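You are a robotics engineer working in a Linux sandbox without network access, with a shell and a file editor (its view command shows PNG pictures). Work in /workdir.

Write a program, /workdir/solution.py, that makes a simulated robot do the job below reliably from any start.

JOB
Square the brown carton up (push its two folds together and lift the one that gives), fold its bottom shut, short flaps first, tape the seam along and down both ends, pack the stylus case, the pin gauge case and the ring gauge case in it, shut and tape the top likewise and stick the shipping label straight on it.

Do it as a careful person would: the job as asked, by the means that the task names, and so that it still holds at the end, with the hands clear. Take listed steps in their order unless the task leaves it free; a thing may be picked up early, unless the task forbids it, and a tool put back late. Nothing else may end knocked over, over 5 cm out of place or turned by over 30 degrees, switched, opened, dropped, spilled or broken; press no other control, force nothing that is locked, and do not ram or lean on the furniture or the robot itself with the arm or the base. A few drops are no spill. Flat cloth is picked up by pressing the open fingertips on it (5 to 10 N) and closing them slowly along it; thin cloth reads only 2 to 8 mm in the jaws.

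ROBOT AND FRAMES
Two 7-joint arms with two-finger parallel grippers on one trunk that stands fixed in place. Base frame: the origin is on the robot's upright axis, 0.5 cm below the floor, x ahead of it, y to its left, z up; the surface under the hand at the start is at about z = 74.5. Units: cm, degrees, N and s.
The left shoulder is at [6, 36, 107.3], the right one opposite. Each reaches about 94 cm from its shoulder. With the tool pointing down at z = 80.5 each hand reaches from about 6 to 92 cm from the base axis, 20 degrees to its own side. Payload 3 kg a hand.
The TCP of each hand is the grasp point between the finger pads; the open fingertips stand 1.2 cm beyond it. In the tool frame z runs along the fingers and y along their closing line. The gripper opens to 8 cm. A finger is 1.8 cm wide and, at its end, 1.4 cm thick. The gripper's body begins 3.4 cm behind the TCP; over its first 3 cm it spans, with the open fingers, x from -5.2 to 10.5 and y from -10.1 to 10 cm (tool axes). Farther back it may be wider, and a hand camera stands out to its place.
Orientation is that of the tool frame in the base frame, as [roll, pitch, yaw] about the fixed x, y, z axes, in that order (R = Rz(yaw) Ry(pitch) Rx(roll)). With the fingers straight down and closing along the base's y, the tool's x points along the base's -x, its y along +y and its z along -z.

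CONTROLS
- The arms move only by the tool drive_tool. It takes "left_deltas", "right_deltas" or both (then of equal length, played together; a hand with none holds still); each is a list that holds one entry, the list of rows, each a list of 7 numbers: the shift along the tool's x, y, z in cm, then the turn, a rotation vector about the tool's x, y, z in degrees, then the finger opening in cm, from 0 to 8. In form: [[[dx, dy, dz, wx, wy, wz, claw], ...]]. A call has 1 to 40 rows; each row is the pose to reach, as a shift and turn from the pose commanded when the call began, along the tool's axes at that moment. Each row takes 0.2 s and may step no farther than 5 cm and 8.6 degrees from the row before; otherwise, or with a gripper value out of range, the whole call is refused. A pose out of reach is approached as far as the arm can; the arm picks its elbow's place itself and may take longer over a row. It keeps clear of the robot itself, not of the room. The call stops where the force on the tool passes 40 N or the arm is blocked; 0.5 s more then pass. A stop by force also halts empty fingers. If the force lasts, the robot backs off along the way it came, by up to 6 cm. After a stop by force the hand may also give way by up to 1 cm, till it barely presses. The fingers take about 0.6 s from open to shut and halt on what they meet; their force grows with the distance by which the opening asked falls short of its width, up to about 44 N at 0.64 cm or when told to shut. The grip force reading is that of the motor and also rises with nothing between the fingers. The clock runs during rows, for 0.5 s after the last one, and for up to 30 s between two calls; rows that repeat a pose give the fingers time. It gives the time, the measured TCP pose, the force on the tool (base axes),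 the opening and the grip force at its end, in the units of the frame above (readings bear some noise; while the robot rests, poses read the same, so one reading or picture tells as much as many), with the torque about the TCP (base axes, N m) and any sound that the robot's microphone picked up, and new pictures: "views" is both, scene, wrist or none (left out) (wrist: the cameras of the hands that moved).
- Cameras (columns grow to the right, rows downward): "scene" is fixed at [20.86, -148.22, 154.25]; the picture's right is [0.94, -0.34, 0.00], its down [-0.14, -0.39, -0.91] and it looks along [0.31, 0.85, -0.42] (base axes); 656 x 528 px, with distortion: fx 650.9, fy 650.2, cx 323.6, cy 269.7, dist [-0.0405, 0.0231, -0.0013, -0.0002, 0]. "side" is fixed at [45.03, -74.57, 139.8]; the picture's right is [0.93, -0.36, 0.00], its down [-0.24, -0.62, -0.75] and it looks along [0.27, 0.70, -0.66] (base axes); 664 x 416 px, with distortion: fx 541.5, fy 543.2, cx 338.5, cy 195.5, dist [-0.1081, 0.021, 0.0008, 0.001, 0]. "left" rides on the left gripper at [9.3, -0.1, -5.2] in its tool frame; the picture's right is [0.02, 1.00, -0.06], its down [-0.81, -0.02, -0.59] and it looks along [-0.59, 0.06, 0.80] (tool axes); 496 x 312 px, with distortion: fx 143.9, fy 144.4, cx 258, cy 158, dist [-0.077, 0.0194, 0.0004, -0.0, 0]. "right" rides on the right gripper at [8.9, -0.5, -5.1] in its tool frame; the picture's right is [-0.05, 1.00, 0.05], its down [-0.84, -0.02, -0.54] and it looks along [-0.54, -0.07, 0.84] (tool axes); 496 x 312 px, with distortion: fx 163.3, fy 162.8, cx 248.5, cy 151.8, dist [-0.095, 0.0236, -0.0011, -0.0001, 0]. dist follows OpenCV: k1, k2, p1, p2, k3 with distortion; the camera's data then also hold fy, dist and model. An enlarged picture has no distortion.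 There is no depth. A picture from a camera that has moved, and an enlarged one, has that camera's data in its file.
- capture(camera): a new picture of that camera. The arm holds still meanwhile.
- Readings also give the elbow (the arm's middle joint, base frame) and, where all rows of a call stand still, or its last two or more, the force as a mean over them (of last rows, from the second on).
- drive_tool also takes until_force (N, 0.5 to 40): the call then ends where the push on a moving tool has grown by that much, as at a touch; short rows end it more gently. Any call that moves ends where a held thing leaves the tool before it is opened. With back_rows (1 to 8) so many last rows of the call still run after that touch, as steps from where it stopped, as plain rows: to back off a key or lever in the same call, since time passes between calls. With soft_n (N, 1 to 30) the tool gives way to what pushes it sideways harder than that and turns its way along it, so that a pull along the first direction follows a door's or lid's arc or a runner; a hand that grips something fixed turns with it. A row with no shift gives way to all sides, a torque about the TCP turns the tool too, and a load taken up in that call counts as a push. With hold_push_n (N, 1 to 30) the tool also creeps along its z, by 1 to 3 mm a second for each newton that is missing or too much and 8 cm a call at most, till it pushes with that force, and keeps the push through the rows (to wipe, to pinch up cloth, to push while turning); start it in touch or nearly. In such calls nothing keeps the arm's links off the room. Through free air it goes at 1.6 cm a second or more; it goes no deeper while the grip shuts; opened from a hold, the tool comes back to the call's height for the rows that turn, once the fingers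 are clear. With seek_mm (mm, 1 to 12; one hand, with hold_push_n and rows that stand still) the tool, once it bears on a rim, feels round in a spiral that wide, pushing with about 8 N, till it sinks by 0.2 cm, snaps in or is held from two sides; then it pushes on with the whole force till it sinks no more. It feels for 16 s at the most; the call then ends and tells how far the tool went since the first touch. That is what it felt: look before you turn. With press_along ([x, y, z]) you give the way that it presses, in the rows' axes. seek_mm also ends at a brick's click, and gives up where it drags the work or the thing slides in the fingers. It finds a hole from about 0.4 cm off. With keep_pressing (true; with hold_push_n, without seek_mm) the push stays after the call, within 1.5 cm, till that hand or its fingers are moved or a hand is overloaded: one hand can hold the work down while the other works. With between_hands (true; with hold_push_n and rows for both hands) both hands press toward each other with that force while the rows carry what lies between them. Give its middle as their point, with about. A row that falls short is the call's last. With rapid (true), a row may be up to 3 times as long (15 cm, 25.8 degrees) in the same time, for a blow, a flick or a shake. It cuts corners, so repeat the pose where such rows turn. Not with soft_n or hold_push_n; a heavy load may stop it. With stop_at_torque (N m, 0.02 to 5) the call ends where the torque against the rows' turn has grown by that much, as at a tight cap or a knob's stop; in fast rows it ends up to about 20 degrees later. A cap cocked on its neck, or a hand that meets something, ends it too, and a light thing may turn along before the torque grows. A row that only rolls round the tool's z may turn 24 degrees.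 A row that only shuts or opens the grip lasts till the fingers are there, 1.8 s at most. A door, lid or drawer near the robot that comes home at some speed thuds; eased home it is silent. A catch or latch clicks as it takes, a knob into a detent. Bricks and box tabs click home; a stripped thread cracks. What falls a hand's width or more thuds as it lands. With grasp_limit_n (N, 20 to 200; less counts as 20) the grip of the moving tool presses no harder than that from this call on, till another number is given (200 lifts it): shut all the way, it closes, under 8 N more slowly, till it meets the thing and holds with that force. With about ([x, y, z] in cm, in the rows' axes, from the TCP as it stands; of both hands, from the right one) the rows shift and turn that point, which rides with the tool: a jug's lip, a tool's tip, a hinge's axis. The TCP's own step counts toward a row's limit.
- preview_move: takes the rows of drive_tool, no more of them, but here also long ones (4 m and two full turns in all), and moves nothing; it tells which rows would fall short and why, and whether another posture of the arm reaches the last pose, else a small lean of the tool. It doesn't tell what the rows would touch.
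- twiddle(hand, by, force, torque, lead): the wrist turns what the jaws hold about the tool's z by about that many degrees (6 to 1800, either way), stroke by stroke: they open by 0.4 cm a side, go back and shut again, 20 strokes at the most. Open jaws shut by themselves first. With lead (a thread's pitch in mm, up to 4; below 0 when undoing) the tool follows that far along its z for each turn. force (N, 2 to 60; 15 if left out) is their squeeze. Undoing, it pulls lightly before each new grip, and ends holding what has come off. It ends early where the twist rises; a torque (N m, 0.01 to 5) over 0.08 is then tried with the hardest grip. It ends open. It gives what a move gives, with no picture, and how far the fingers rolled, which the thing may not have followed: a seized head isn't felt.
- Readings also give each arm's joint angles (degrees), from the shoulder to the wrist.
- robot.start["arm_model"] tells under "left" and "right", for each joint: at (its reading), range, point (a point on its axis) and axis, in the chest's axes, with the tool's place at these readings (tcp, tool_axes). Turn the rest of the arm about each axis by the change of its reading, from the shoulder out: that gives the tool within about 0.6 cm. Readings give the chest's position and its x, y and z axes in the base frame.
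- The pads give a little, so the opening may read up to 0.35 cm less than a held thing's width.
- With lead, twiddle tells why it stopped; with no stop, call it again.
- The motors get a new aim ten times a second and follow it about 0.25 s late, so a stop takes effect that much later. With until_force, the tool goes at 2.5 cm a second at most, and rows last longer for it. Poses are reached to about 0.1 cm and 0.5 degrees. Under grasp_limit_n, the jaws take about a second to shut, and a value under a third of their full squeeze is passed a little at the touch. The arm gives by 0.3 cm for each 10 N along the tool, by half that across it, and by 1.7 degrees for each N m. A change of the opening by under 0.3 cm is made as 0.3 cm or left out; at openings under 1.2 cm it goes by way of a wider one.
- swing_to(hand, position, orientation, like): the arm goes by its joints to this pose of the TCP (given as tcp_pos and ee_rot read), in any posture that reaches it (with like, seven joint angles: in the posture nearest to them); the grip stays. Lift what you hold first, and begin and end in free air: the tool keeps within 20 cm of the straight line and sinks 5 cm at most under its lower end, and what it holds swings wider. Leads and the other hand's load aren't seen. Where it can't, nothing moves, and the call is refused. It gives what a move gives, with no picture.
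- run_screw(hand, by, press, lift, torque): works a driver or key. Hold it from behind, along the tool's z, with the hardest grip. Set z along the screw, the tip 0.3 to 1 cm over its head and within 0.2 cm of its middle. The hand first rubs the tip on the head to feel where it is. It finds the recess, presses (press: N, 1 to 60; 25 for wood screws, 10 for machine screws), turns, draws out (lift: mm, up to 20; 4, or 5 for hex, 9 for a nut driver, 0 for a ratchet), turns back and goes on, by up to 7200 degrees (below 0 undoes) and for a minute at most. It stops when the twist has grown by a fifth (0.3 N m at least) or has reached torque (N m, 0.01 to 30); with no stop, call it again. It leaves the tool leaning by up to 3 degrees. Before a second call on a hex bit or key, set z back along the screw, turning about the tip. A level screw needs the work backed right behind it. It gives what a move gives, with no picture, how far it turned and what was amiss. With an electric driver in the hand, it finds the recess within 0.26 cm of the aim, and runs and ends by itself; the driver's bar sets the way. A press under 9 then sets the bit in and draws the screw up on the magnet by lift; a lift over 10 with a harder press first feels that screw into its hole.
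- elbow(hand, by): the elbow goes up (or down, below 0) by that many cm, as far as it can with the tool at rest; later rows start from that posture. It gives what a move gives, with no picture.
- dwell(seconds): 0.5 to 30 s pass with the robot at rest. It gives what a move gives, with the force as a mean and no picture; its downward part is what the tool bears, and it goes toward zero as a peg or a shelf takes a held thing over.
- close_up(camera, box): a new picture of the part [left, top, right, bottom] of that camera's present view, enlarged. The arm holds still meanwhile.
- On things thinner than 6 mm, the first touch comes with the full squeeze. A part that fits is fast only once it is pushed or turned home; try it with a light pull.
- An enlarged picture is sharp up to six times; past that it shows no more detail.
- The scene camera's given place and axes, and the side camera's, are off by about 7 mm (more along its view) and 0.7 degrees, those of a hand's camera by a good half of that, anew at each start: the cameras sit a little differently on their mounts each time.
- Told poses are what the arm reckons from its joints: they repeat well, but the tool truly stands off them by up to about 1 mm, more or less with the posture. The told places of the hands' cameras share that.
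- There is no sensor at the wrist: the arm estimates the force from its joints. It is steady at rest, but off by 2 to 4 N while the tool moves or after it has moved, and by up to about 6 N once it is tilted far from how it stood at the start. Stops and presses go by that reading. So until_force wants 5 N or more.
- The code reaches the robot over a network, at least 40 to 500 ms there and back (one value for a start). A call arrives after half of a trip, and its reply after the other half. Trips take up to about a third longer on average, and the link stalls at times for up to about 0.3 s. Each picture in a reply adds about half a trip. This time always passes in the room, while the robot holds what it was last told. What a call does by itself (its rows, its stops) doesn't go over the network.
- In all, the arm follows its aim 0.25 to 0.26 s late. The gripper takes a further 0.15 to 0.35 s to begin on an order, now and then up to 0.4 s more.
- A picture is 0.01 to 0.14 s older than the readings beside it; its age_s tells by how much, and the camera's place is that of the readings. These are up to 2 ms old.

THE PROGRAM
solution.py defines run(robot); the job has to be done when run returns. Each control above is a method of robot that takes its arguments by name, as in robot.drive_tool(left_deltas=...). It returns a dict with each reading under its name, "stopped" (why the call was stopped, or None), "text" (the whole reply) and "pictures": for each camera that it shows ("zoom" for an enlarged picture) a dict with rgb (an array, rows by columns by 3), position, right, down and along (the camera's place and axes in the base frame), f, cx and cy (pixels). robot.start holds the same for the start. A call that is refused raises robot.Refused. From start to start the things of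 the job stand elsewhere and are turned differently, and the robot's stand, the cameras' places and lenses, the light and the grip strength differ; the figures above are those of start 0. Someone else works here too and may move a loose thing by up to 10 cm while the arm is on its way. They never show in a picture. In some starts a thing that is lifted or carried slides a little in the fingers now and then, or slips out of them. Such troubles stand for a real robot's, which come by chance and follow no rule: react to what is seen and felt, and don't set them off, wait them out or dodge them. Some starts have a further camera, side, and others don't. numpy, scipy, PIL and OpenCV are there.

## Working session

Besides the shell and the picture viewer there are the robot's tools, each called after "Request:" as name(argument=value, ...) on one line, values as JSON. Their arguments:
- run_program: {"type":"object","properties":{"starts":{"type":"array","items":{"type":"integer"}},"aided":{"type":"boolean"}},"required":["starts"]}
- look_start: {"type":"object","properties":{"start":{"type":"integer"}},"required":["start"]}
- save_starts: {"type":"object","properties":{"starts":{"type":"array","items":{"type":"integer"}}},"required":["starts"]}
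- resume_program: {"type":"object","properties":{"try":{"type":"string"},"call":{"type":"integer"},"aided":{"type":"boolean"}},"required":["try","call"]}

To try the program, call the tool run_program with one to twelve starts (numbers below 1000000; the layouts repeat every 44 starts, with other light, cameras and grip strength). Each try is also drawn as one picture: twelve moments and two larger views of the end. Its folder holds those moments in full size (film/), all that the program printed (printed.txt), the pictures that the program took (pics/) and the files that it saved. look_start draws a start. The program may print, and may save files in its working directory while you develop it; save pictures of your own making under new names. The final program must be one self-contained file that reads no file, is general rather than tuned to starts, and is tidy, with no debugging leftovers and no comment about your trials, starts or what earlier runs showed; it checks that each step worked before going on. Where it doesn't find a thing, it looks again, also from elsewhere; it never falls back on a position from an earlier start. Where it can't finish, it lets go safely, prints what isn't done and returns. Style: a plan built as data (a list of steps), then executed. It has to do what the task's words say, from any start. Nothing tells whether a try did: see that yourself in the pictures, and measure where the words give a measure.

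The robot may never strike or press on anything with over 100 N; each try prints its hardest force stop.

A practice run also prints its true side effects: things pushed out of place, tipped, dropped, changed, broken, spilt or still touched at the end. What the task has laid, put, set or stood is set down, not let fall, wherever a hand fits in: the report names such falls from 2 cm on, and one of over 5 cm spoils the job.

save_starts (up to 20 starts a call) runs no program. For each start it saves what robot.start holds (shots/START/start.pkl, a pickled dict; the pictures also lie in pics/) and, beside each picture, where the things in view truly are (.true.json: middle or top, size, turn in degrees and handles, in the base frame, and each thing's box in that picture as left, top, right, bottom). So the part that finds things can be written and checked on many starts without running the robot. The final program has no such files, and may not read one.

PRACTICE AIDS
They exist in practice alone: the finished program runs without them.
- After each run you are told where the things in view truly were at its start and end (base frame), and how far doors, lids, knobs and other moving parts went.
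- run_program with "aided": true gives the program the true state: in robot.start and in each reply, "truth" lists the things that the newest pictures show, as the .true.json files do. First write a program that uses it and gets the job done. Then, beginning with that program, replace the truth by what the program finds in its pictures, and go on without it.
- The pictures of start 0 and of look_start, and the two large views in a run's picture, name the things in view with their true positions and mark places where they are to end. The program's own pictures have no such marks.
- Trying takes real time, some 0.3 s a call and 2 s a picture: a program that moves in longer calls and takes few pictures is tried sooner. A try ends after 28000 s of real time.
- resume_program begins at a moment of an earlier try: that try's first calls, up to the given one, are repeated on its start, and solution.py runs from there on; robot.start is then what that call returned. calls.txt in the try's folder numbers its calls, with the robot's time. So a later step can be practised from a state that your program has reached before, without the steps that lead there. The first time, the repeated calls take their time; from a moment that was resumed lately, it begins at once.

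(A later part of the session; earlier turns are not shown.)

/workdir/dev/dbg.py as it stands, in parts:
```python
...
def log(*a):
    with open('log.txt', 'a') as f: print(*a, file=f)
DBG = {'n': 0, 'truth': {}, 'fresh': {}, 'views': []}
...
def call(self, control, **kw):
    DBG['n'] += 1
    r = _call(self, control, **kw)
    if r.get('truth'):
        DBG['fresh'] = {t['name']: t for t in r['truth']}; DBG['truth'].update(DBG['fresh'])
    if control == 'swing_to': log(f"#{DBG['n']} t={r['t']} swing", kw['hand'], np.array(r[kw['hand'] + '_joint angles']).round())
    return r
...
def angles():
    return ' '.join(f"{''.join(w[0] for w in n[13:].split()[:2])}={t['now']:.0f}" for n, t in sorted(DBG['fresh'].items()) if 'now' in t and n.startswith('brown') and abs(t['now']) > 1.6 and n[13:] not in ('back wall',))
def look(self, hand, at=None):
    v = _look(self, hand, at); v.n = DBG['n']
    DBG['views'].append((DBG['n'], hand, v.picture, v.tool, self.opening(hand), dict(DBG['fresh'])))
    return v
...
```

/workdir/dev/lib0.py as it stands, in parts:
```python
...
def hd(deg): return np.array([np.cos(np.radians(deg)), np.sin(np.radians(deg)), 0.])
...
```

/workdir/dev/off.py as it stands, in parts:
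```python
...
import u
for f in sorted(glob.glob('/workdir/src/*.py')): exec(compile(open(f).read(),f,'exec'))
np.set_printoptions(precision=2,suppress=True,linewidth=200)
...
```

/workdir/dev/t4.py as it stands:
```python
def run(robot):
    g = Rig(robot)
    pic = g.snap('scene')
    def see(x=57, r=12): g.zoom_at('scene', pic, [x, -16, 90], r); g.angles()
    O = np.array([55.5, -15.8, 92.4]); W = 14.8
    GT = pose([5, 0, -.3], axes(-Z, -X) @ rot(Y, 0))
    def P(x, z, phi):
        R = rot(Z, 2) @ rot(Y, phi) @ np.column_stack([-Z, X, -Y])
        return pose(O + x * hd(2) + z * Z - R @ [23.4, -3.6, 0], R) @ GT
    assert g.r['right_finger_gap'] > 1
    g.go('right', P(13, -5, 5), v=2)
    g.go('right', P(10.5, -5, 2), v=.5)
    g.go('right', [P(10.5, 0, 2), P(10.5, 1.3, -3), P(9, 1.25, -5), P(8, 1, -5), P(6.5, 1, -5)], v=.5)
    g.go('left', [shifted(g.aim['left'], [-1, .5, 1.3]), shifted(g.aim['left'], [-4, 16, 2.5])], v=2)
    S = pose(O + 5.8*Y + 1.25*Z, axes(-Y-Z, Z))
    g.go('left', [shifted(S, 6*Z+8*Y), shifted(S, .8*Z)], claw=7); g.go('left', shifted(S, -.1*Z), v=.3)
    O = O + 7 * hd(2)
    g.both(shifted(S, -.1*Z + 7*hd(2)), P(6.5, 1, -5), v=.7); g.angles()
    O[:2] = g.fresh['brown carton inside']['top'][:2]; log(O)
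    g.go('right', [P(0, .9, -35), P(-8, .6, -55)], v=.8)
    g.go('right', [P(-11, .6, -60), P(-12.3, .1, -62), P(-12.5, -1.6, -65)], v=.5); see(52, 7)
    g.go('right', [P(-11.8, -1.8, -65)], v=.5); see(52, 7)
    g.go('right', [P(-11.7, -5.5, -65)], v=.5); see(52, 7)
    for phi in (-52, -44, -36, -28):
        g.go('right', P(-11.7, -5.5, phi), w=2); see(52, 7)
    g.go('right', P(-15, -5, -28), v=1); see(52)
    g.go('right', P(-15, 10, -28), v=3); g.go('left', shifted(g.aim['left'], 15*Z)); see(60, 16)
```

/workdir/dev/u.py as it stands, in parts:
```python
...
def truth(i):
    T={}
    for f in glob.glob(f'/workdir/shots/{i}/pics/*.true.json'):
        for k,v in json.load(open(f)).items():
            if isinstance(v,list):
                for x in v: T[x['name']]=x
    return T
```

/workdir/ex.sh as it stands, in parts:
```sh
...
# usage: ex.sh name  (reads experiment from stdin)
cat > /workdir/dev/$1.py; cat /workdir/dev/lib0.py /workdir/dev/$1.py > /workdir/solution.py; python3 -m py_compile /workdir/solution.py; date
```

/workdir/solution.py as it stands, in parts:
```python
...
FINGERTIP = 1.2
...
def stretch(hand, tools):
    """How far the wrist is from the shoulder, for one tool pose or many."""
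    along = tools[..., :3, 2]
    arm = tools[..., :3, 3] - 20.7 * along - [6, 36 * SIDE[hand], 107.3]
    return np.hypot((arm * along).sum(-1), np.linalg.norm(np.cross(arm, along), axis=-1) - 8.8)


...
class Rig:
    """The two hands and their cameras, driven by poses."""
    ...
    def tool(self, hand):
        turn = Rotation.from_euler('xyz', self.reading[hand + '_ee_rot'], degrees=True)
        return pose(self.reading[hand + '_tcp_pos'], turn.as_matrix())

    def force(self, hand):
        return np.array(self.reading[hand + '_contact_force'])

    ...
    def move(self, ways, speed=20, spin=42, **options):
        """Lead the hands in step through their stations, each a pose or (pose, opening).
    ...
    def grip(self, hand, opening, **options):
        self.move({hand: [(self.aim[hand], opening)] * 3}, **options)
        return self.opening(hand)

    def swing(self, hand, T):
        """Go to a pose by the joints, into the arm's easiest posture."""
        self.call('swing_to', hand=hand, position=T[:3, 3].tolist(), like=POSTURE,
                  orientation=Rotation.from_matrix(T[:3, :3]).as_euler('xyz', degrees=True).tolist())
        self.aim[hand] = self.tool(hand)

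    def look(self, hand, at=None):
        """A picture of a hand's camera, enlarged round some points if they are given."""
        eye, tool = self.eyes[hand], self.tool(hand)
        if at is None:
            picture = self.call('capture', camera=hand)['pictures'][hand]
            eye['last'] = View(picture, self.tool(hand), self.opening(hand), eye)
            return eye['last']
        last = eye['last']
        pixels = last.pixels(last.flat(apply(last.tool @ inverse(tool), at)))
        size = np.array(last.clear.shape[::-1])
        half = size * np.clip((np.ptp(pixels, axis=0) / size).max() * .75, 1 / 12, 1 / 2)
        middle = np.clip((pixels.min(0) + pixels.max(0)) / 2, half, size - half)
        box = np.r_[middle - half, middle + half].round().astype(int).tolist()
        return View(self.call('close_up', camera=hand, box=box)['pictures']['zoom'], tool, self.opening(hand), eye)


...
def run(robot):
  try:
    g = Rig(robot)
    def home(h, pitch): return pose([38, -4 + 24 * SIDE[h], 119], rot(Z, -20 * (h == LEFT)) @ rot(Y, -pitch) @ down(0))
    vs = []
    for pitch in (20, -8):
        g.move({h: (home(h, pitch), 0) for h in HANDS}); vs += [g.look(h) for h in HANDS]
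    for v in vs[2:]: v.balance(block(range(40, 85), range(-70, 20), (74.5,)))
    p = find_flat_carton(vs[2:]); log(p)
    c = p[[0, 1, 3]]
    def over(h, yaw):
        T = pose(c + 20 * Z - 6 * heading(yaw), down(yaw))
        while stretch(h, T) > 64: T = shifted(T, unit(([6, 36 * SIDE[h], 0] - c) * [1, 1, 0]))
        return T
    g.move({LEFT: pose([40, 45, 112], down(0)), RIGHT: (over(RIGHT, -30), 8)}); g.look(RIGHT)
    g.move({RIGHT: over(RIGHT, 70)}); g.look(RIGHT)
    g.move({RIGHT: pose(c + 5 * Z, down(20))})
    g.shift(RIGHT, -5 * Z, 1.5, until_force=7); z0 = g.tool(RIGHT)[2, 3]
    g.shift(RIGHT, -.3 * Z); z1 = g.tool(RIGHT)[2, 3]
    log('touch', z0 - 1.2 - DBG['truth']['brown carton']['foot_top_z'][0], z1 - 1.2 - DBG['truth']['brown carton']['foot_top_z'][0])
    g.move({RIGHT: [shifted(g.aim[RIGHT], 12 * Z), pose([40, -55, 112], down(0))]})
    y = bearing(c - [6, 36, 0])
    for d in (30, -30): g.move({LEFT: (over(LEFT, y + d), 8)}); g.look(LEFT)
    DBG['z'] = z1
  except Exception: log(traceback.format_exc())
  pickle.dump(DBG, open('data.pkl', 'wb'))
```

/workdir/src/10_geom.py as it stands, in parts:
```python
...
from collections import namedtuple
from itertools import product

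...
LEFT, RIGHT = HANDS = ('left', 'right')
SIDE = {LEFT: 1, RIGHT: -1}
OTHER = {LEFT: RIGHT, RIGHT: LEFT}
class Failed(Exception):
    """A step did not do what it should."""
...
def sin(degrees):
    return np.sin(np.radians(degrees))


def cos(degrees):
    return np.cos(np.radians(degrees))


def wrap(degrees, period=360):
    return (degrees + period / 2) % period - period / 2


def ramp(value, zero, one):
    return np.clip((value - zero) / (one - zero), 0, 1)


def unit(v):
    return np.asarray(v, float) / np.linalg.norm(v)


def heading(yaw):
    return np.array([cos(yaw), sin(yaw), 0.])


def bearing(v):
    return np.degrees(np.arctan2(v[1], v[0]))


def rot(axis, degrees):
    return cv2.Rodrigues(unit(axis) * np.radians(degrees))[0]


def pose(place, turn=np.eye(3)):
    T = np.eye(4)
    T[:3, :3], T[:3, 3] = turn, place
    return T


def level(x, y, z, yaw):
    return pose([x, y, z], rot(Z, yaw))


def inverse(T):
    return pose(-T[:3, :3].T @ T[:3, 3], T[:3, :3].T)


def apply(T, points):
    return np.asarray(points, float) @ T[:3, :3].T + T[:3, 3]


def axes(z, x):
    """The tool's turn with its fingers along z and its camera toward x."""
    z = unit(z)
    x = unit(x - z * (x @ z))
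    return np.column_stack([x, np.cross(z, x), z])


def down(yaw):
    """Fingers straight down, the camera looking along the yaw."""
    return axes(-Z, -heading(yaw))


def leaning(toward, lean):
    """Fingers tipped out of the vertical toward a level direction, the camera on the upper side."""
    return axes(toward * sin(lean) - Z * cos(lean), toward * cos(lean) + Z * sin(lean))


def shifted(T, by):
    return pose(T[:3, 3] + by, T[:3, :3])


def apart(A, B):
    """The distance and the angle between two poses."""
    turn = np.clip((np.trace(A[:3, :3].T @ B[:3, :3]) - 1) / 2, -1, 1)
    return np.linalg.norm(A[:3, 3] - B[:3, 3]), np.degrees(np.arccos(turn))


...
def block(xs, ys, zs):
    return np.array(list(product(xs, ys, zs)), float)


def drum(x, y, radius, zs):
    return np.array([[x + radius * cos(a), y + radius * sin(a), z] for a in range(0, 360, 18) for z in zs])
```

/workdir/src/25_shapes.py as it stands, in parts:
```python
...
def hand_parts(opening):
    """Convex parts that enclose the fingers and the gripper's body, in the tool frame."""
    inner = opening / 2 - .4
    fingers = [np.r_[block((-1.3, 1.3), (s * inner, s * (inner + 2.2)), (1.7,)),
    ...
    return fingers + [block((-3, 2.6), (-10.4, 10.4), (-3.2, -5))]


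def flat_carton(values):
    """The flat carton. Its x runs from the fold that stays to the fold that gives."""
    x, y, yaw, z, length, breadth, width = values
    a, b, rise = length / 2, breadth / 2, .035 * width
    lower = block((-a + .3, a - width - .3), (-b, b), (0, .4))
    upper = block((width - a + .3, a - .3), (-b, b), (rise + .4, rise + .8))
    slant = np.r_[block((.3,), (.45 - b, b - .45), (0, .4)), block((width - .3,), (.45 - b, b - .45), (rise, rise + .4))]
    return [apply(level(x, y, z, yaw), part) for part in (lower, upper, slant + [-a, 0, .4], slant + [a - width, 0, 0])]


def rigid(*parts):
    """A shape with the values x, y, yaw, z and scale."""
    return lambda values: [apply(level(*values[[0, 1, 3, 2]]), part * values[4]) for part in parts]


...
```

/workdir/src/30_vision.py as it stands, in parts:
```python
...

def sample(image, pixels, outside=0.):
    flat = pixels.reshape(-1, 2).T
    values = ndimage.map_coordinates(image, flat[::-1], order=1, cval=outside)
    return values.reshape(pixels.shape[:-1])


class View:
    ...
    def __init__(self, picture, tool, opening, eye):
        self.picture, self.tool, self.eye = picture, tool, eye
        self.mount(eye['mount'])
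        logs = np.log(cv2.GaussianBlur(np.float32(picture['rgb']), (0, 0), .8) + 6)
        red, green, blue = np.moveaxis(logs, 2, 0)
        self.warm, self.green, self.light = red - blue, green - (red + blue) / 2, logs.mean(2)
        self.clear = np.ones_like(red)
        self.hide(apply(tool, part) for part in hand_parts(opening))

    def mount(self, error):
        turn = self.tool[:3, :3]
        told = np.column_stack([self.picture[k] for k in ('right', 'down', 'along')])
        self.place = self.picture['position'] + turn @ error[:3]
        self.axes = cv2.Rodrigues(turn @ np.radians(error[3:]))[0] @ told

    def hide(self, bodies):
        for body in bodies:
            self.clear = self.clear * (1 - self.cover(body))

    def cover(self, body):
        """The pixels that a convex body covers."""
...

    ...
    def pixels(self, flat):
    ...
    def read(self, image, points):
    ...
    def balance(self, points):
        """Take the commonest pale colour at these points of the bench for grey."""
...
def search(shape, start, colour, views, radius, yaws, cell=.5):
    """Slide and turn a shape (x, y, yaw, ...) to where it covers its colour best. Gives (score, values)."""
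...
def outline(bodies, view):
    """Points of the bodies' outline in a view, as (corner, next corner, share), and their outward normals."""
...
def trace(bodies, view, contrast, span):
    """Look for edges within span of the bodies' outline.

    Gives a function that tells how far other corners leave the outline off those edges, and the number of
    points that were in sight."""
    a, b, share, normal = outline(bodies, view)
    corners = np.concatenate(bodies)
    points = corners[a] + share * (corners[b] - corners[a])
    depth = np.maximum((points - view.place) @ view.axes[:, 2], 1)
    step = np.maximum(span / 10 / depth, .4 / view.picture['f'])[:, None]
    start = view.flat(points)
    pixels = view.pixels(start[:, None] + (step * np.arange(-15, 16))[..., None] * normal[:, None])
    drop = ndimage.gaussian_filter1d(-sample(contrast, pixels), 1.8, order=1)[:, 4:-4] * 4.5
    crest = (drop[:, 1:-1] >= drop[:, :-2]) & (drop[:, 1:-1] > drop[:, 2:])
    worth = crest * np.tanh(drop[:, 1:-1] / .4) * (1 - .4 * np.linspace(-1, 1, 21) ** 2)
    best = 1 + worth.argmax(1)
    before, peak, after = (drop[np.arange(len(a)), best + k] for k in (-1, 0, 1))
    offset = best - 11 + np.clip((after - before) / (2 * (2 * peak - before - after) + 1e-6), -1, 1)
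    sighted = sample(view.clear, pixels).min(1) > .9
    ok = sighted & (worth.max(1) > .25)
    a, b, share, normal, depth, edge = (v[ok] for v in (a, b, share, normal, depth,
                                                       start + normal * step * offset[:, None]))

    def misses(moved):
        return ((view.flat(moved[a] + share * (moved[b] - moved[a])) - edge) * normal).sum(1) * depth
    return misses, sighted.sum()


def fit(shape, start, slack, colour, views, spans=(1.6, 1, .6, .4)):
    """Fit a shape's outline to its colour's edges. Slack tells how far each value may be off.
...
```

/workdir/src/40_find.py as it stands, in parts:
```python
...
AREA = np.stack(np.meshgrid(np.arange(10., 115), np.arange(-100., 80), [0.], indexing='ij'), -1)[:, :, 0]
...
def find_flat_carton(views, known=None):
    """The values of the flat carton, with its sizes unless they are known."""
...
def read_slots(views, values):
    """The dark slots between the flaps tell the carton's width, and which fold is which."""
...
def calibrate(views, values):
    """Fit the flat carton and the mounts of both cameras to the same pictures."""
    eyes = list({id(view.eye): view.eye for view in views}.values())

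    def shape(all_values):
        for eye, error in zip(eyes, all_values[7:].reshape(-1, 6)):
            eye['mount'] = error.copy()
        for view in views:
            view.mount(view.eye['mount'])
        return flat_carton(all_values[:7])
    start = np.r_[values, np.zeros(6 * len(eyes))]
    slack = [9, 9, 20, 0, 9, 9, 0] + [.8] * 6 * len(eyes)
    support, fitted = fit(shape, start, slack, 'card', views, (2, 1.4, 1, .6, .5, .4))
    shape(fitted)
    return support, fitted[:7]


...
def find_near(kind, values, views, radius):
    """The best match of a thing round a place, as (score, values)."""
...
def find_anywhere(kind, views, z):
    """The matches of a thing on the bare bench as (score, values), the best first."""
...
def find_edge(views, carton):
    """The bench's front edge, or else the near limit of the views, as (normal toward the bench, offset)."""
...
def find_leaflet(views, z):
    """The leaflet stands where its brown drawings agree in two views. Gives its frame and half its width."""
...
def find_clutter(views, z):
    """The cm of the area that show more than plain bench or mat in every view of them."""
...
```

```bash
cd /workdir && for d in runs/01[3-6]*; do echo == $d; cat $d/log.txt $d/printed.txt 2>/dev/null | sed 's/  */ /g; s/\[\[.*//; s/ t=[0-9.]*//; s/\([0-9]\.[0-9]\)[0-9]/\1/g; s/ g=[0-9.]*//g' | cut -c1-150 | tr '\n' '~' | sed 's/~ / /g' | tr '~' '\n' | tail -22; done; diff <(sed -n '/^def run/,$p' runs/015*/solution.py) dev/e4.py
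```

```text
== runs/013_start2
#4 r:[ 53.2 -32.3 77.3 ] e=0.4,0.4 F=[1. 5.1 8. ]  bb=0.0 bt=0.0 bw=178.0 fb=0.0 ft=0.0 lb=0.0 lt=0.0 lw=2.0 rb=-0.0 rw=2.0 
#5 r:[ 53.0 -32.4 84.8] e=0.0,0.2 F=[-0.5 1.4 -1. ] 
#6 l:[ 54.0 -12.4 81.0] e=0.0,0.4 F=[-0.8 0.8 -0.4] r:[ 54.1 -47.0 81.6] e=0.0,0.3 F=[-0.3 0.9 0.3] 
#7 l:[ 54.0 -12.4 76.3] e=0.0,0.2 F=[-1.7 0.8 1.9] r:[ 54.1 -47.0 77.6] e=0.0,0.3 F=[0.5 1.4 0.8] 
#8 l:[ 54.2 -14.4 76.4] e=0.2,0.2 F=[-1. 5.2 2.8] r:[ 54.1 -45.5 77.6] e=0.1,0.3 F=[-0.3 -2.5 -0.5] 
#9 r:[ 54.1 -45.4 79.6] e=0.1,0.2 F=[-0.5 -3.2 -1.8]  bb=0.0 bt=0.0 bw=178.0 ft=0.0 lb=0.0 lt=0.0 lw=2.1 rb=-0.0 rt=-0.0 rw=2.1 
#10 l:[ 54.2 -14.3 76.4] e=0.4,0.3 F=[-2.6 8.6 4.3] r:[ 54.1 -45.3 79.7] e=0.2,0.4 F=[ 0. -6.8 -1.6]  bb=0.0 bt=0.0 bw=177.9 ft=0.0 lb=0.0 lt=0.0 lw=2.1 rb=-0.0 rt=-0.0 rw=2.1 
#11 l:[ 54.2 -14.3 76.4] e=0.5,0.4 F=[-3.4 13.1 5.7] r:[ 54.1 -45.3 79.7] e=0.3,0.4 F=[ 0.5 -9.9 -1.4]  bb=0.0 bt=0.0 bw=177.9 ft=0.0 lb=0.0 lt=0.0 lw=2.1 rb=-0.0 rt=-0.0 rw=2.1 
#12 l:[ 54.3 -14.3 76.4] e=0.6,0.4 F=[-3.3 15.9 5.8] r:[ 54.2 -45.3 79.7] e=0.5,0.5 F=[ 0.5 -13.4 -0.7]  bb=0.0 bt=0.0 bw=177.9 ft=0.0 lb=0.0 lt=0.0 lw=2.1 rb=-0.0 rt=-0.0 rw=2.1 
#13 l:[ 54.3 -14.4 76.4] e=0.8,0.3 F=[-3.5 17.6 6.2] r:[ 54.2 -45.3 79.7] e=0.6,0.8 F=[ 0.5 -15.4 -0.8]  bb=0.0 bt=0.0 bw=177.9 ft=0.0 lb=0.0 lt=0.0 lw=2.1 rb=-0.0 rt=-0.0 rw=2.1 
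#14 l:[ 54.4 -14.4 76.4] e=0.9,0.5 F=[-3.4 21.7 6.5] r:[ 54.2 -45.2 79.8] e=0.7,1.0 F=[ -0.1 -16.6 0.5]  bb=-0.0 bt=-0.0 bw=168.9 ft=0.0 lb=-0.0 lt=-0.0 lw=11.2 rb=-0.0 rt=-0.0 rw=11.1 
#15 l:[ 54.2 -13.8 76.6] e=0.4,0.3 F=[-1.2 6.9 5.4] r:[ 54.1 -39.9 90. ] e=0.2,0.5 F=[ 1.1 -1.9 3.8]  bb=-0.0 bt=-0.0 bw=116.9 ft=0.0 lb=-0.0 lt=-0.0 lw=63.1 rb=-0.0 rt=-0.0 rw=63.1 
#17 r:[ 54.1 -39.2 90.4] e=0.8,1.0 F=[-3.5 -8.9 17. ]  bb=-0.0 bt=-0.0 bw=113.1 ft=0.0 lb=-0.0 lt=-0.0 lw=66.9 rb=-0.0 rt=-0.0 rw=66.9 
#18 l:[ 54.1 -13.3 77.5] e=0.0,4.3 F=[-1.9 2. 1.6] r:[ 54.4 -34.3 91.7] e=2.2,2.0 F=[0.4 1.5 5.3] stopped in row 6 (right hand): the force on the tool





^^^^^^^^^^^^^^^^^^^^^^^^^^^^^^^^^^^^^^^^^^^^^^^^^^^^^^^^^^^^^^^^^^^^^^^^^^^^^^^^^^^^^^^^^^^^^^^^^^^^^^^^^^^^^^^^^^^^^^^^^^^^^^^^^^^^^^^^^^^^^^^ File "solution.py", line 73, in play s.snap('scene'); raise RuntimeError(r['stopped']) ^^^^^^^^^^^^^^^^^^^^^^^^^^^^^^^^
RuntimeError: stopped in row 6 (right hand): the force on the tool passed its limit at 45 N (the readings are from after the stop); the commanded pose
== runs/014_start2
#2 l:[ 54.1 -13.4 77.7] e=0.1,0.2 F=[-1.3 3.4 1.1] r:[ 54.1 -33.7 91.1] e=0.2,0.5 F=[-1. -1.6 3.9]  bb=-0.0 bt=-0.0 bw=92.4 fb=0.0 lb=-0.0 lt=-0.0 lw=87.6 rb=-0.0 rt=-0.0 rw=87.6 
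#4 l:[54.0 0.3 83.7] e=0.2,0.2 F=[-1.6 0.1 0.2]  bb=0.0 bt=0.0 bw=146.8 ft=0.0 lb=-0.0 lt=-0.0 lw=33.2 rb=-0.0 rt=-0.0 rw=33.2 
#5 r:[ 54.0 -28.1 90.0] e=0.1,0.3 F=[ 0.2 2. -0.1]  bb=0.0 bt=0.0 bw=146.8 fb=0.0 lb=-0.0 lt=-0.0 lw=33.2 rb=-0.0 rt=-0.0 rw=33.2 
#6 r:[ 54.1 -22.9 86.6] e=0.1,0.3 F=[0.8 0.7 0.8]  bb=0.0 bt=0.0 bw=146.8 fb=0.0 ft=0.0 lb=-0.0 lt=-0.0 lw=33.2 rt=-0.0 rw=33.2 
#8 r:[ 54.0 -33.1 91.5] e=0.1,0.3 F=[0. 1.1 1. ]  bb=0.0 bt=0.0 bw=146.8 ft=0.0 lb=-0.0 lt=-0.0 lw=33.2 rb=-0.0 rt=-0.0 rw=33.2 
#9 r:[ 54.0 -40.8 91.0] e=0.1,0.1 F=[1. 0.5 0.7]  bb=0.0 bt=0.0 bw=146.8 ft=0.0 lb=-0.0 lt=-0.0 lw=33.2 rb=-0.0 rt=-0.0 rw=33.2 
== runs/015_start2
#2 l:[ 54.1 -13.4 77.7] e=0.1,0.2 F=[-1.3 3.4 1.1] r:[ 54.1 -33.7 91.1] e=0.2,0.5 F=[-1. -1.6 3.9]  bb=-0.0 bt=-0.0 bw=92.4 fb=0.0 lb=-0.0 lt=-0.0 lw=87.6 rb=-0.0 rt=-0.0 rw=87.6 
#4 r:[ 54.2 -33.7 91.0] e=0.7,0.8 F=[-5.1 -1.4 15.8] 
#5 l:[54.1 4.4 83.8 ] e=0.1,0.2 F=[-2.4 1.7 0.7]  bb=-0.0 bt=-0.0 bw=92.5 fb=0.0 ft=0.0 lt=-0.0 lw=87.5 rb=-0.0 rt=-0.0 rw=87.5 
#6 r:[ 54.2 -28.0 90.3] e=0.7,0.7 F=[-2.1 4.3 17.8]  bb=-0.0 bt=-0.0 bw=69.3 fb=0.0 ft=0.0 lt=-0.0 lw=110.7 rb=-0.0 rt=-0.0 rw=110.7 
#7 r:[ 54.2 -23.1 87.1] e=0.7,0.7 F=[-1.6 -4.2 15.3]  bb=-0.0 bt=-0.0 bw=45.0 fb=0.0 ft=0.0 lt=-0.0 lw=135.0 rb=-0.0 rt=-0.0 rw=135.0 
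#8 r:[ 54.5 -22.2 87.1] e=7.5,1.7 F=[-0.7 0.2 4.6] stopped in row 3 (right hand): the force on the tool passed its limit at 48 N (the readings are fro





^^^^^^^^^^^^^^^^^^^^^^^^^^^^^^^^^^^^^^^^^^^^^^^^^^^ File "solution.py", line 73, in play s.snap('scene'); raise RuntimeError(r['stopped']) ^^^^^^^^^^^^^^^^^^^^^^^^^^^^^^^^
RuntimeError: stopped in row 3 (right hand): the force on the tool passed its limit at 48 N (the readings are from after the stop); the commanded pose
== runs/016_start2
#2 r:[ 54.0 -23.6 87.1] e=0.1,0.1 F=[0.4 1.9 3. ]  bb=-0.0 bt=-0.0 bw=45.0 fb=0.0 ft=0.0 lb=-0.0 lw=135.0 rb=-0.0 rt=-0.0 rw=135.0 
#3 r:[ 54.1 -33.1 90.8] e=0.2,0.3 F=[0.1 2.9 4.2]  bb=-0.0 bt=-0.0 bw=85.6 fb=0.0 ft=0.0 lt=-0.0 lw=94.4 rb=-0.0 rt=-0.0 rw=94.4 
#4 l:[ 54.2 -13.3 77.7] e=0.1,0.5 F=[-1.3 0.7 0.6] 
#5 r:[ 54.0 -33.1 91.1] e=0.1,0.2 F=[-0.3 0.6 -0.6] 
[-1.4 0.9 0.6] [-0.8 0.7 0.1] bb=-0.0 bt=-0.0 bw=86.7 ft=0.0 lb=-0.0 lt=-0.0 lw=93.3 rb=-0.0 rt=-0.0 rw=93.3 
#7 r:[ 54.1 -35.7 91.1] e=0.1,0.3 F=[-1. 2.4 3.5] 
[-1.4 0.8 0.4] [-0.6 1.8 3. ] bb=-0.0 bt=-0.0 bw=97.1 ft=0.0 lb=-0.0 lt=-0.0 lw=82.9 rb=-0.0 rt=-0.0 rw=82.9 
#9 r:[ 54.1 -38.4 90.8 ] e=0.2,0.2 F=[ 1.1 -0.9 5.2] 
[-1.6 0.9 0.7] [ 0.9 -0.9 5.2] bb=-0.0 bt=-0.0 bw=107.2 ft=0.0 lb=-0.0 lt=-0.0 lw=72.8 rb=-0.0 rt=-0.0 rw=72.8 
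#11 r:[ 54.0 -40.8 89.7 ] e=0.1,0.4 F=[0.9 0.9 0.7] 
[-1.3 0.3 0.6] [ 0.5 1. -0.5] bb=0.0 bt=0.0 bw=119.2 ft=0.0 lb=-0.0 lt=-0.0 lw=60.8 rb=-0.0 rt=-0.0 rw=60.8 
#13 r:[ 54.0 -42.8 88.2] e=0.1,0.3 F=[ 1.4 1.3 -0.2] 
[-1.2 0.6 0.5] [ 1.5 1.4 -0.7] bb=0.0 bt=0.0 bw=123.4 fb=0.0 lb=-0.0 lt=-0.0 lw=56.6 rb=-0.0 rt=-0.0 rw=56.6  bb=0.0 bt=0.0 bw=123.4 fb=0.0 lb=-0.0 lt=-0.0 lw=56.6 rb=-0.0 rt=-0.0 rw=56.6 
15,24c15,21
<     ths = np.arange(68, 89, 4)
<     g.play({'left': [(PL(np.interp(t, [64, 88], [0, -.4]), np.interp(t, [64, 88], [1.3, 3]), np.interp(t, [64, 88], [45, 60])), 4) for t in ths], 'right': [V(t, .2) for t in ths]}); see()
<     g.play({'right': [V(88, .75)] * 2})
<     g.go('left', shifted(g.aim['left'], -18 * e + 6 * Z)); g.angles()
<     g.play({'right': [V(t, .75) for t in range(90, 111, 5)]}); g.angles()
<     g.play({'right': [V(t, .5) for t in range(115, 136, 5)]}); g.angles()
<     g.play({'right': [V(t, .3) for t in range(140, 166, 5)]}); see()
<     g.play({'right': [V(t, .2) for t in range(160, 119, -5)]}); g.angles()
<     g.play({'right': [V(t, .3) for t in range(115, 89, -5)]}); g.angles()
<     g.play({'right': [V(t, -.1) for t in range(85, 49, -5)]}); see()
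---
>     g.aim['right'] = V(135, .5)[0]; g.aim['left'] = g.at('left')
>     g.play({'right': [V(t, .5) for t in (131, 131, 131, 131)]}); g.angles()
>     g.play({'right': [V(t, .5) for t in range(130, 89, -5)] + [V(90, .5)] * 3}); g.angles()
>     g.go('left', PL(-.4, 3, 60))
>     for t in (90, 80, 70, 60, 50):
>         g.go('right', V(t, -.05)[0], v=.7); g.call('dwell', seconds=.6); log(g.force('left'), g.force('right')); g.angles()
>     see()
```

```bash
cd /workdir
python3 - <<'E'
import sys; sys.path.insert(0,'dev')
from u import *
for i in range(40):
    T=truth(i);o=''
    for n,t in T.items():
        if ('case' in n and 'goal' not in n or n=='shipping label') and 'centre' in t:
            c=np.array(t['centre'])
            if 'label' in n: c=c-5.3*hd(t['yaw']+90)
            d=[np.hypot(c[0]-6,c[1]-y) for y in (36,-36)];k=int(np.argmin(d))
            if (min(d)>76) or 'label' in n and d[0]>74: o+=f" {n[:4]} {'LR'[k]} {d[0]:.0f}/{d[1]:.0f} rel{(t['yaw']+90*('label' in n)-np.degrees(np.arctan2(c[1]-(36,-36)[k],c[0]-6))+90)%180-90:.0f};"
    if o: print(i,o)
E
```

```text
0  styl R 86/85 rel80;
1  pin  L 77/89 rel53;
2  ring L 76/82 rel-72; ship L 79/90 rel7;
3  ring L 81/92 rel-30;
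5  ring L 78/87 rel20; ship L 78/94 rel2;
7  pin  L 78/79 rel-9;
8  ship L 76/91 rel8;
9  styl L 82/86 rel24;
10  styl R 97/87 rel-17; ship L 74/87 rel-7;
12  ship L 77/85 rel16;
15  ship L 78/92 rel-13;
16  ring L 77/87 rel-82;
17  styl L 81/84 rel-58; ship L 80/92 rel34;
18  ring L 78/83 rel22;
23  ship L 74/89 rel46;
24  pin  L 79/83 rel-3;
27  pin  L 82/83 rel-29; ship L 74/87 rel21;
29  styl L 80/83 rel9; ship L 80/91 rel17;
31  pin  L 78/85 rel-51; ship L 77/99 rel7;
32  ring L 79/80 rel-58; ship L 75/89 rel-19;
33  pin  L 83/85 rel-59; ship L 82/94 rel33;
34  styl L 79/81 rel45;
35  ship L 77/81 rel6;
36  styl L 79/86 rel-63;
39  ship R 80/75 rel-31;
```

```bash
cd /workdir && sed -i "/^    print(/d" src/40_find.py && python3 - <<'E'
f='/workdir/src/30_vision.py';s=open(f).read()
s=s.replace('''    a, b, share, normal, depth, edge = (v[ok] for v in (a, b, share, normal, depth,
                                                       start + normal * step * offset[:, None]))
''','''    edge = start + normal * (step * offset[:, None] + BLUR / view.picture['f'])
    a, b, share, normal, depth, edge = (v[ok] for v in (a, b, share, normal, depth, edge))
''')
s=s.replace('''}


def sample''','''}
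BLUR = .35  # pixels by which the pale bench eats into a thing's outline


def sample''')
open(f,'w').write(s)
f='/workdir/src/25_shapes.py';s=open(f).read()
a=s.index('def rigid');
s=s[:a]+'''class Size(namedtuple('Size', 'length width height')):
    """The carton's measures between its creases."""

    @property
    def flap(self):
        return self.width / 2 + .2

    @property
    def tube(self):
        return self.height + 2 * self.flap


def open_carton(size, rim, lying=False):
    """The shape of the opened carton, its x along the seam and its upper flaps hinged at the height rim.

    Its values are x, y, yaw, z, the angle of its corners and the bends of the short and the long flaps."""
    def shape(values):
        x, y, yaw, z, corner, short, long = values
        along, across = (size.length / 2 + .2) * X, (size.width / 2 + .2) * heading(corner)
        parts = [block((-1, 1), (-1, 1), (0, 1)) @ [along + .2 * X, across + .2 * unit(across), rim * Z]]
        for side, (out, hinge, bend, drop) in product((1, -1), ((along, across, short, .4), (across, along, long, 0))):
            inward = -side * unit(out - unit(hinge) * (out @ unit(hinge)))
            edges = [hinge - .55 * unit(hinge), .2 * (inward * cos(bend) - Z * sin(bend)),
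                     size.flap * (inward * sin(bend) + Z * cos(bend))]
            parts.append(side * out + (rim - drop) * Z + block((-1, 1), (-1, 1), (0, 1)) @ edges)
        frame = level(x, y, z, yaw) @ (tipped(size, corner, 90) if lying else np.eye(4))
        return [apply(frame, part) for part in parts]
    return shape


def tipped(size, corner, tilt):
    """The standing carton's frame when it is tipped about its seam and just touches the bench."""
    middle = size.tube / 2 * cos(tilt) + (size.width * sin(corner) / 2 + .4) * sin(tilt)
    return pose(middle * Z, rot(X, tilt)) @ pose(-size.tube / 2 * Z)


def rigid(*parts):
    """A shape with the values x, y, yaw, z and scale."""
    return lambda values: [apply(frame_of(values), part * values[4]) for part in parts]


def frame_of(values):
    return level(*values[[0, 1, 3, 2]])


def box(length, width, height):
    return rigid(block((-length / 2, length / 2), (-width / 2, width / 2), (0, height)))


# The tape gun lies on its side; its x runs from the middle of the handle to the head.
HANDLE = block((-6, 6.8), (-1.1, 1.1), (1.4, 4.4))
ROLL = drum(12.8, 2.7, 5.5, (.5, 5.3))
ROLLER = np.array([23.4, -3.6, 2.9])
GUN_PARTS = HANDLE, ROLL, np.r_[drum(*ROLLER[:2], 1.4, (.5, 5.5)), drum(14, 2, 4.5, (.5, 5.5))]

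# What a thing looks like, after how many degrees it looks the same again, and the room it takes up.
Kind = namedtuple('Kind', 'shape colour symmetry bulk')
GUN, FEEDER, PINS, STYLI, RING = 'tape gun', 'label feeder', 'pin gauge case', 'stylus case', 'ring gauge case'
CASES = {STYLI: (10.8, 3.2, 2.55), PINS: (8.4, 4.5, 2.95), RING: (5.3, 5.3, 3.15)}
KINDS = {
    GUN: Kind(rigid(HANDLE, drum(12.8, 2.7, 3.7, (5.4,))), 'red', 360, rigid(*GUN_PARTS)),
    FEEDER: Kind(box(11.4, 11.4, 7.4), 'black', 90, box(13.5, 13.5, 7.6)),
    PINS: Kind(box(*CASES[PINS]), 'red', 180, box(*CASES[PINS])),
    STYLI: Kind(box(*CASES[STYLI]), 'blue', 180, box(*CASES[STYLI])),
    RING: Kind(box(*CASES[RING]), 'brown', 90, box(*CASES[RING])),
}
'''
s=s.replace('''def flat_carton''','''def hand_points(opening):
    """Points on the fingers, the gripper, its camera and the wrist, in the tool frame."""
    reach = opening / 2
    return np.r_[block((-.9, .9), (-reach - 1.4, reach + 1.4), (1.2,)), block((0,), (-reach - 2.6, reach + 2.6), (-2.5,)),
                 block((-2.4, 2.4), np.linspace(-10.2, 10.2, 9), (-3.5, -9)), block((-5.2,), (-2, 2), (-5, -9.5)),
                 block((7, 10.5), (-1.2, 1.2), (-4, -6.4)), drum(0, 0, 5.5, (-14, -20, -27))[::2]]


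def skin(bodies):
    """Points spread through convex bodies."""
    return np.concatenate([np.linspace(body[:, None], body, 9).reshape(-1, 3) for body in bodies])


def flat_carton''',1)
open(f,'w').write(s)
E
cat > src/45_ways.py <<'E'


# ---------------------------------------------------------------- the hands' stations, in the carton's frame

def placed(frame, stations):
    """Stations (pose, opening) of a frame, in the base frame."""
    if isinstance(stations, dict):
        return {hand: placed(frame, way) for hand, way in stations.items()}
    if isinstance(stations, list):
        return [placed(frame, station) for station in stations]
    return frame @ stations[0], stations[1]


def moved(station, by):
    return shifted(station[0], by), station[1]


def touching(turn, point, push):
    """The pose in which the fingertips' foremost edge pushes on a point."""
    edge = turn @ [.7 * np.sign(round(turn[:, 0] @ push, 6)), 0, 1]
    return pose(point - .2 * push - edge, turn)


def eyeing(target, yaw, slant, distance):
    """The pose whose camera looks at a target along a yaw, slanted out of the vertical."""
    turn = rot(Z, yaw) @ rot(Y, 34 - slant) @ down(0)
    return pose(target - distance * (heading(yaw) * sin(slant) - Z * cos(slant)) - turn @ [9, 0, -5], turn)


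def stop_fold(size, squeeze, corner=0):
    """The left fingers as a stop for the flat carton's lower fold."""
    height, lean = np.interp(corner, (64, 88), (1.3, 3)), np.interp(corner, (64, 88), (45, 60))
    turn = leaning(X, lean)
    return pose([squeeze - (size.length + size.width) / 2, 0, height] - turn @ [.75, 0, 1.05], turn), 4


def lift_fold(size, corner, offset):
    """The edge of the right hand's outer pad on the fold that gives."""
    lean, opening = np.interp(corner, (12, 64, 85), (10, 25, 11)), np.interp(corner, (12, 64), (8, 4))
    fold = np.array([(size.length - size.width) / 2 + size.width * cos(corner), 0, .4 + size.width * sin(corner)])
    turn = axes(-X * sin(lean) - Z * cos(lean), -Y)
    return pose(fold + offset - turn @ [0, -opening / 2, FINGERTIP], turn), opening


def raise_tube(size, corner, tilt, lift):
    """The right hand on a short bottom flap of the carton while that is tipped upright."""
    across = heading(corner)
    pinch = pose((size.length / 2 + .2 / sin(corner)) * X + 2.7 * across + (size.tube - 1.1) * Z,
                 axes(-Z - across, -across))
    return shifted(tipped(size, corner, tilt) @ pinch, lift * Z)


def push_short(size, rim, hand, bend, off=0.):
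    """A hand's fingertips behind a short flap."""
    inward = -SIDE[hand] * X
    along, push = inward * sin(bend) + Z * cos(bend), inward * cos(bend) - Z * sin(bend)
    turn = leaning(inward, 65)
    place = (rim - .4) * Z - inward * size.length / 2 + 2.2 * along
    return pose(place + push * (touching(turn, -(.2 + off) * push, push)[:3, 3] @ push), turn), 6


def hold_down(span, rim, bend, radius):
    """Height and opening of a hand whose two fingers bend two facing flaps, without sliding on them."""
    return (rim + radius * cos(bend) + .2 * sin(bend) + FINGERTIP,
            min(8, span + .4 - 2 * radius * sin(bend) + .4 * cos(bend)))


def hold_shorts(size, rim, bend):
    radius = min((size.length / 2 - 3.8) / sin(60), size.flap - .3)
    height, opening = hold_down(size.length, rim - .4, bend, radius)
    return pose([0, size.width / 2 - 4.2, height], axes(-Z, Y)), opening


def hold_longs(size, rim, bend):
    height, opening = hold_down(size.width, rim, bend, (size.width / 2 - 3.7) / sin(42))
    return pose([1.8 - size.length / 2, 0, height], down(0)), opening


def ride_long(size, rim, hand, bend, off=None):
    """A hand's fingers lying on a long flap's edge, and at last their tips on its face."""
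    inward = -SIDE[hand] * Y
    along, push = inward * sin(bend) + Z * cos(bend), inward * cos(bend) - Z * sin(bend)
    turn = leaning(inward, np.interp(bend, (10, 45, 70), (88, 72, 65)))
    off = -np.interp(bend, (12, 30, 50, 80), (.8, .5, .35, .2)) if off is None else off
    radius = size.flap - np.interp(bend, (55, 85), (0, 1.5))
    point = (rim + off) * Z - inward * (size.width / 2 + .2) + radius * along - .2 * push
    return pose(point - turn @ [-.9, 0, np.interp(bend, (38, 55), (0, .95))], turn), 8


def roll_tape(grasp, x, z, tilt):
    """The right hand with the gun upright over the seam and the middle of its roller at x and z."""
    turn = rot(Y, tilt) @ np.column_stack([-Z, X, -Y])
    return pose([x, 0, z] - turn @ ROLLER, turn) @ grasp, 0


def tape_course(size, rim):
    """The roller's course as (x, z, tilt): to the far wall, up it, along the seam, down the near wall, to the cut."""
    end, top = size.length / 2 + .4, rim + .2
    return {'start': [(end + 3, top + 4, 5), (end + 3, top - 5, 5)],
            'up': [(end + .3, top - 5, 2), (end + .3, top, 2), (end + .3, top + 1.3, -3), (end - 1.2, top + 1.25, -5),
                   (end - 2.2, top + 1, -5), (end - 3, top + 1, -5)],
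            'along': [(0, top + .9, -35), (2.2 - end, top + .6, -55)],
            'down': [(-end - .75, top + .6, -60), (-end - 2, top + .1, -62), (-end - 2.2, top - 1.6, -65),
                     (-end - 1.3, top - 1.8, -65), (-end - 1.2, top - 5.2, -65)],
            'cut': [(-end - 1.3, top - 5.2, tilt) for tilt in (-55, -45, -35)],
            'off': [(-end - 5, top - 4.5, -35), (-end - 5, top + 4, -35)]}


def steady(size, rim):
    """The left hand on a long flap, beside the tape."""
    return pose([0, size.width / 2 - 1.2, rim + 1.25], leaning(-Y, 45)), 7


def roll_over(size, hand, roll, off):
    """A hand on a long wall while the carton rolls about the line between the two hands, the frame's y."""
    inward, tilt = -SIDE[hand] * Y, np.interp(roll, (0, 180), (45, -18))
    turn = axes(inward * cos(tilt) - Z * sin(tilt), -Z)
    point = -inward * (size.width / 2 + .4 + off) + .7 * np.sign(tilt) * Z
    return pose([0, 0, 0], rot(Y, roll)) @ touching(turn, point, inward), 8


# What a stage of the work needs: the hands' stations, the points that loads sweep and those on the bench.
Needs = namedtuple('Needs', 'stations swept footing yaws')


def needs_to_open(size):
    half, stand = (size.length + size.width) / 2, pose([(cos(57) - 1) * size.width / 2, 0, 0])
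    footing = block(np.linspace(-half, half, 18), np.linspace(-size.tube / 2, size.tube / 2, 13), (0,))
    return Needs({LEFT: [stop_fold(size, -2), moved(stop_fold(size, 0, 88), -12 * X + 5 * Z)],
                  RIGHT: [lift_fold(size, 2, 2 * X), lift_fold(size, 64, X), lift_fold(size, 130, -Z)]
                  + [(stand @ raise_tube(size, 57, tilt, 0) @ pose(-3 * Z), 3) for tilt in (90, 45, 0)]},
                 np.r_[footing, block((-half - 4,), np.linspace(-12, 12, 13), (4,))], footing * .85, range(-125, -44, 8))


def footing_of(size, margin=0.):
    return block(np.linspace(-1, 1, 12), np.linspace(-1, 1, 9), (0,)) * [size.length / 2 + margin, size.width / 2 + margin, 0]


def needs_for_shorts(size, rim):
    stations = {hand: [push_short(size, rim, hand, 0, 4), push_short(size, rim, hand, 110)] for hand in HANDS}
    return Needs(stations, footing_of(size, 3), footing_of(size, 3), range(58, 123, 8))


def needs_to_seal(size, rim, grasp, roll_height=None):
    course = [station for part in tape_course(size, rim).values() for station in (part[0], part[-1])]
    taping = [roll_tape(grasp, *station) for station in course]
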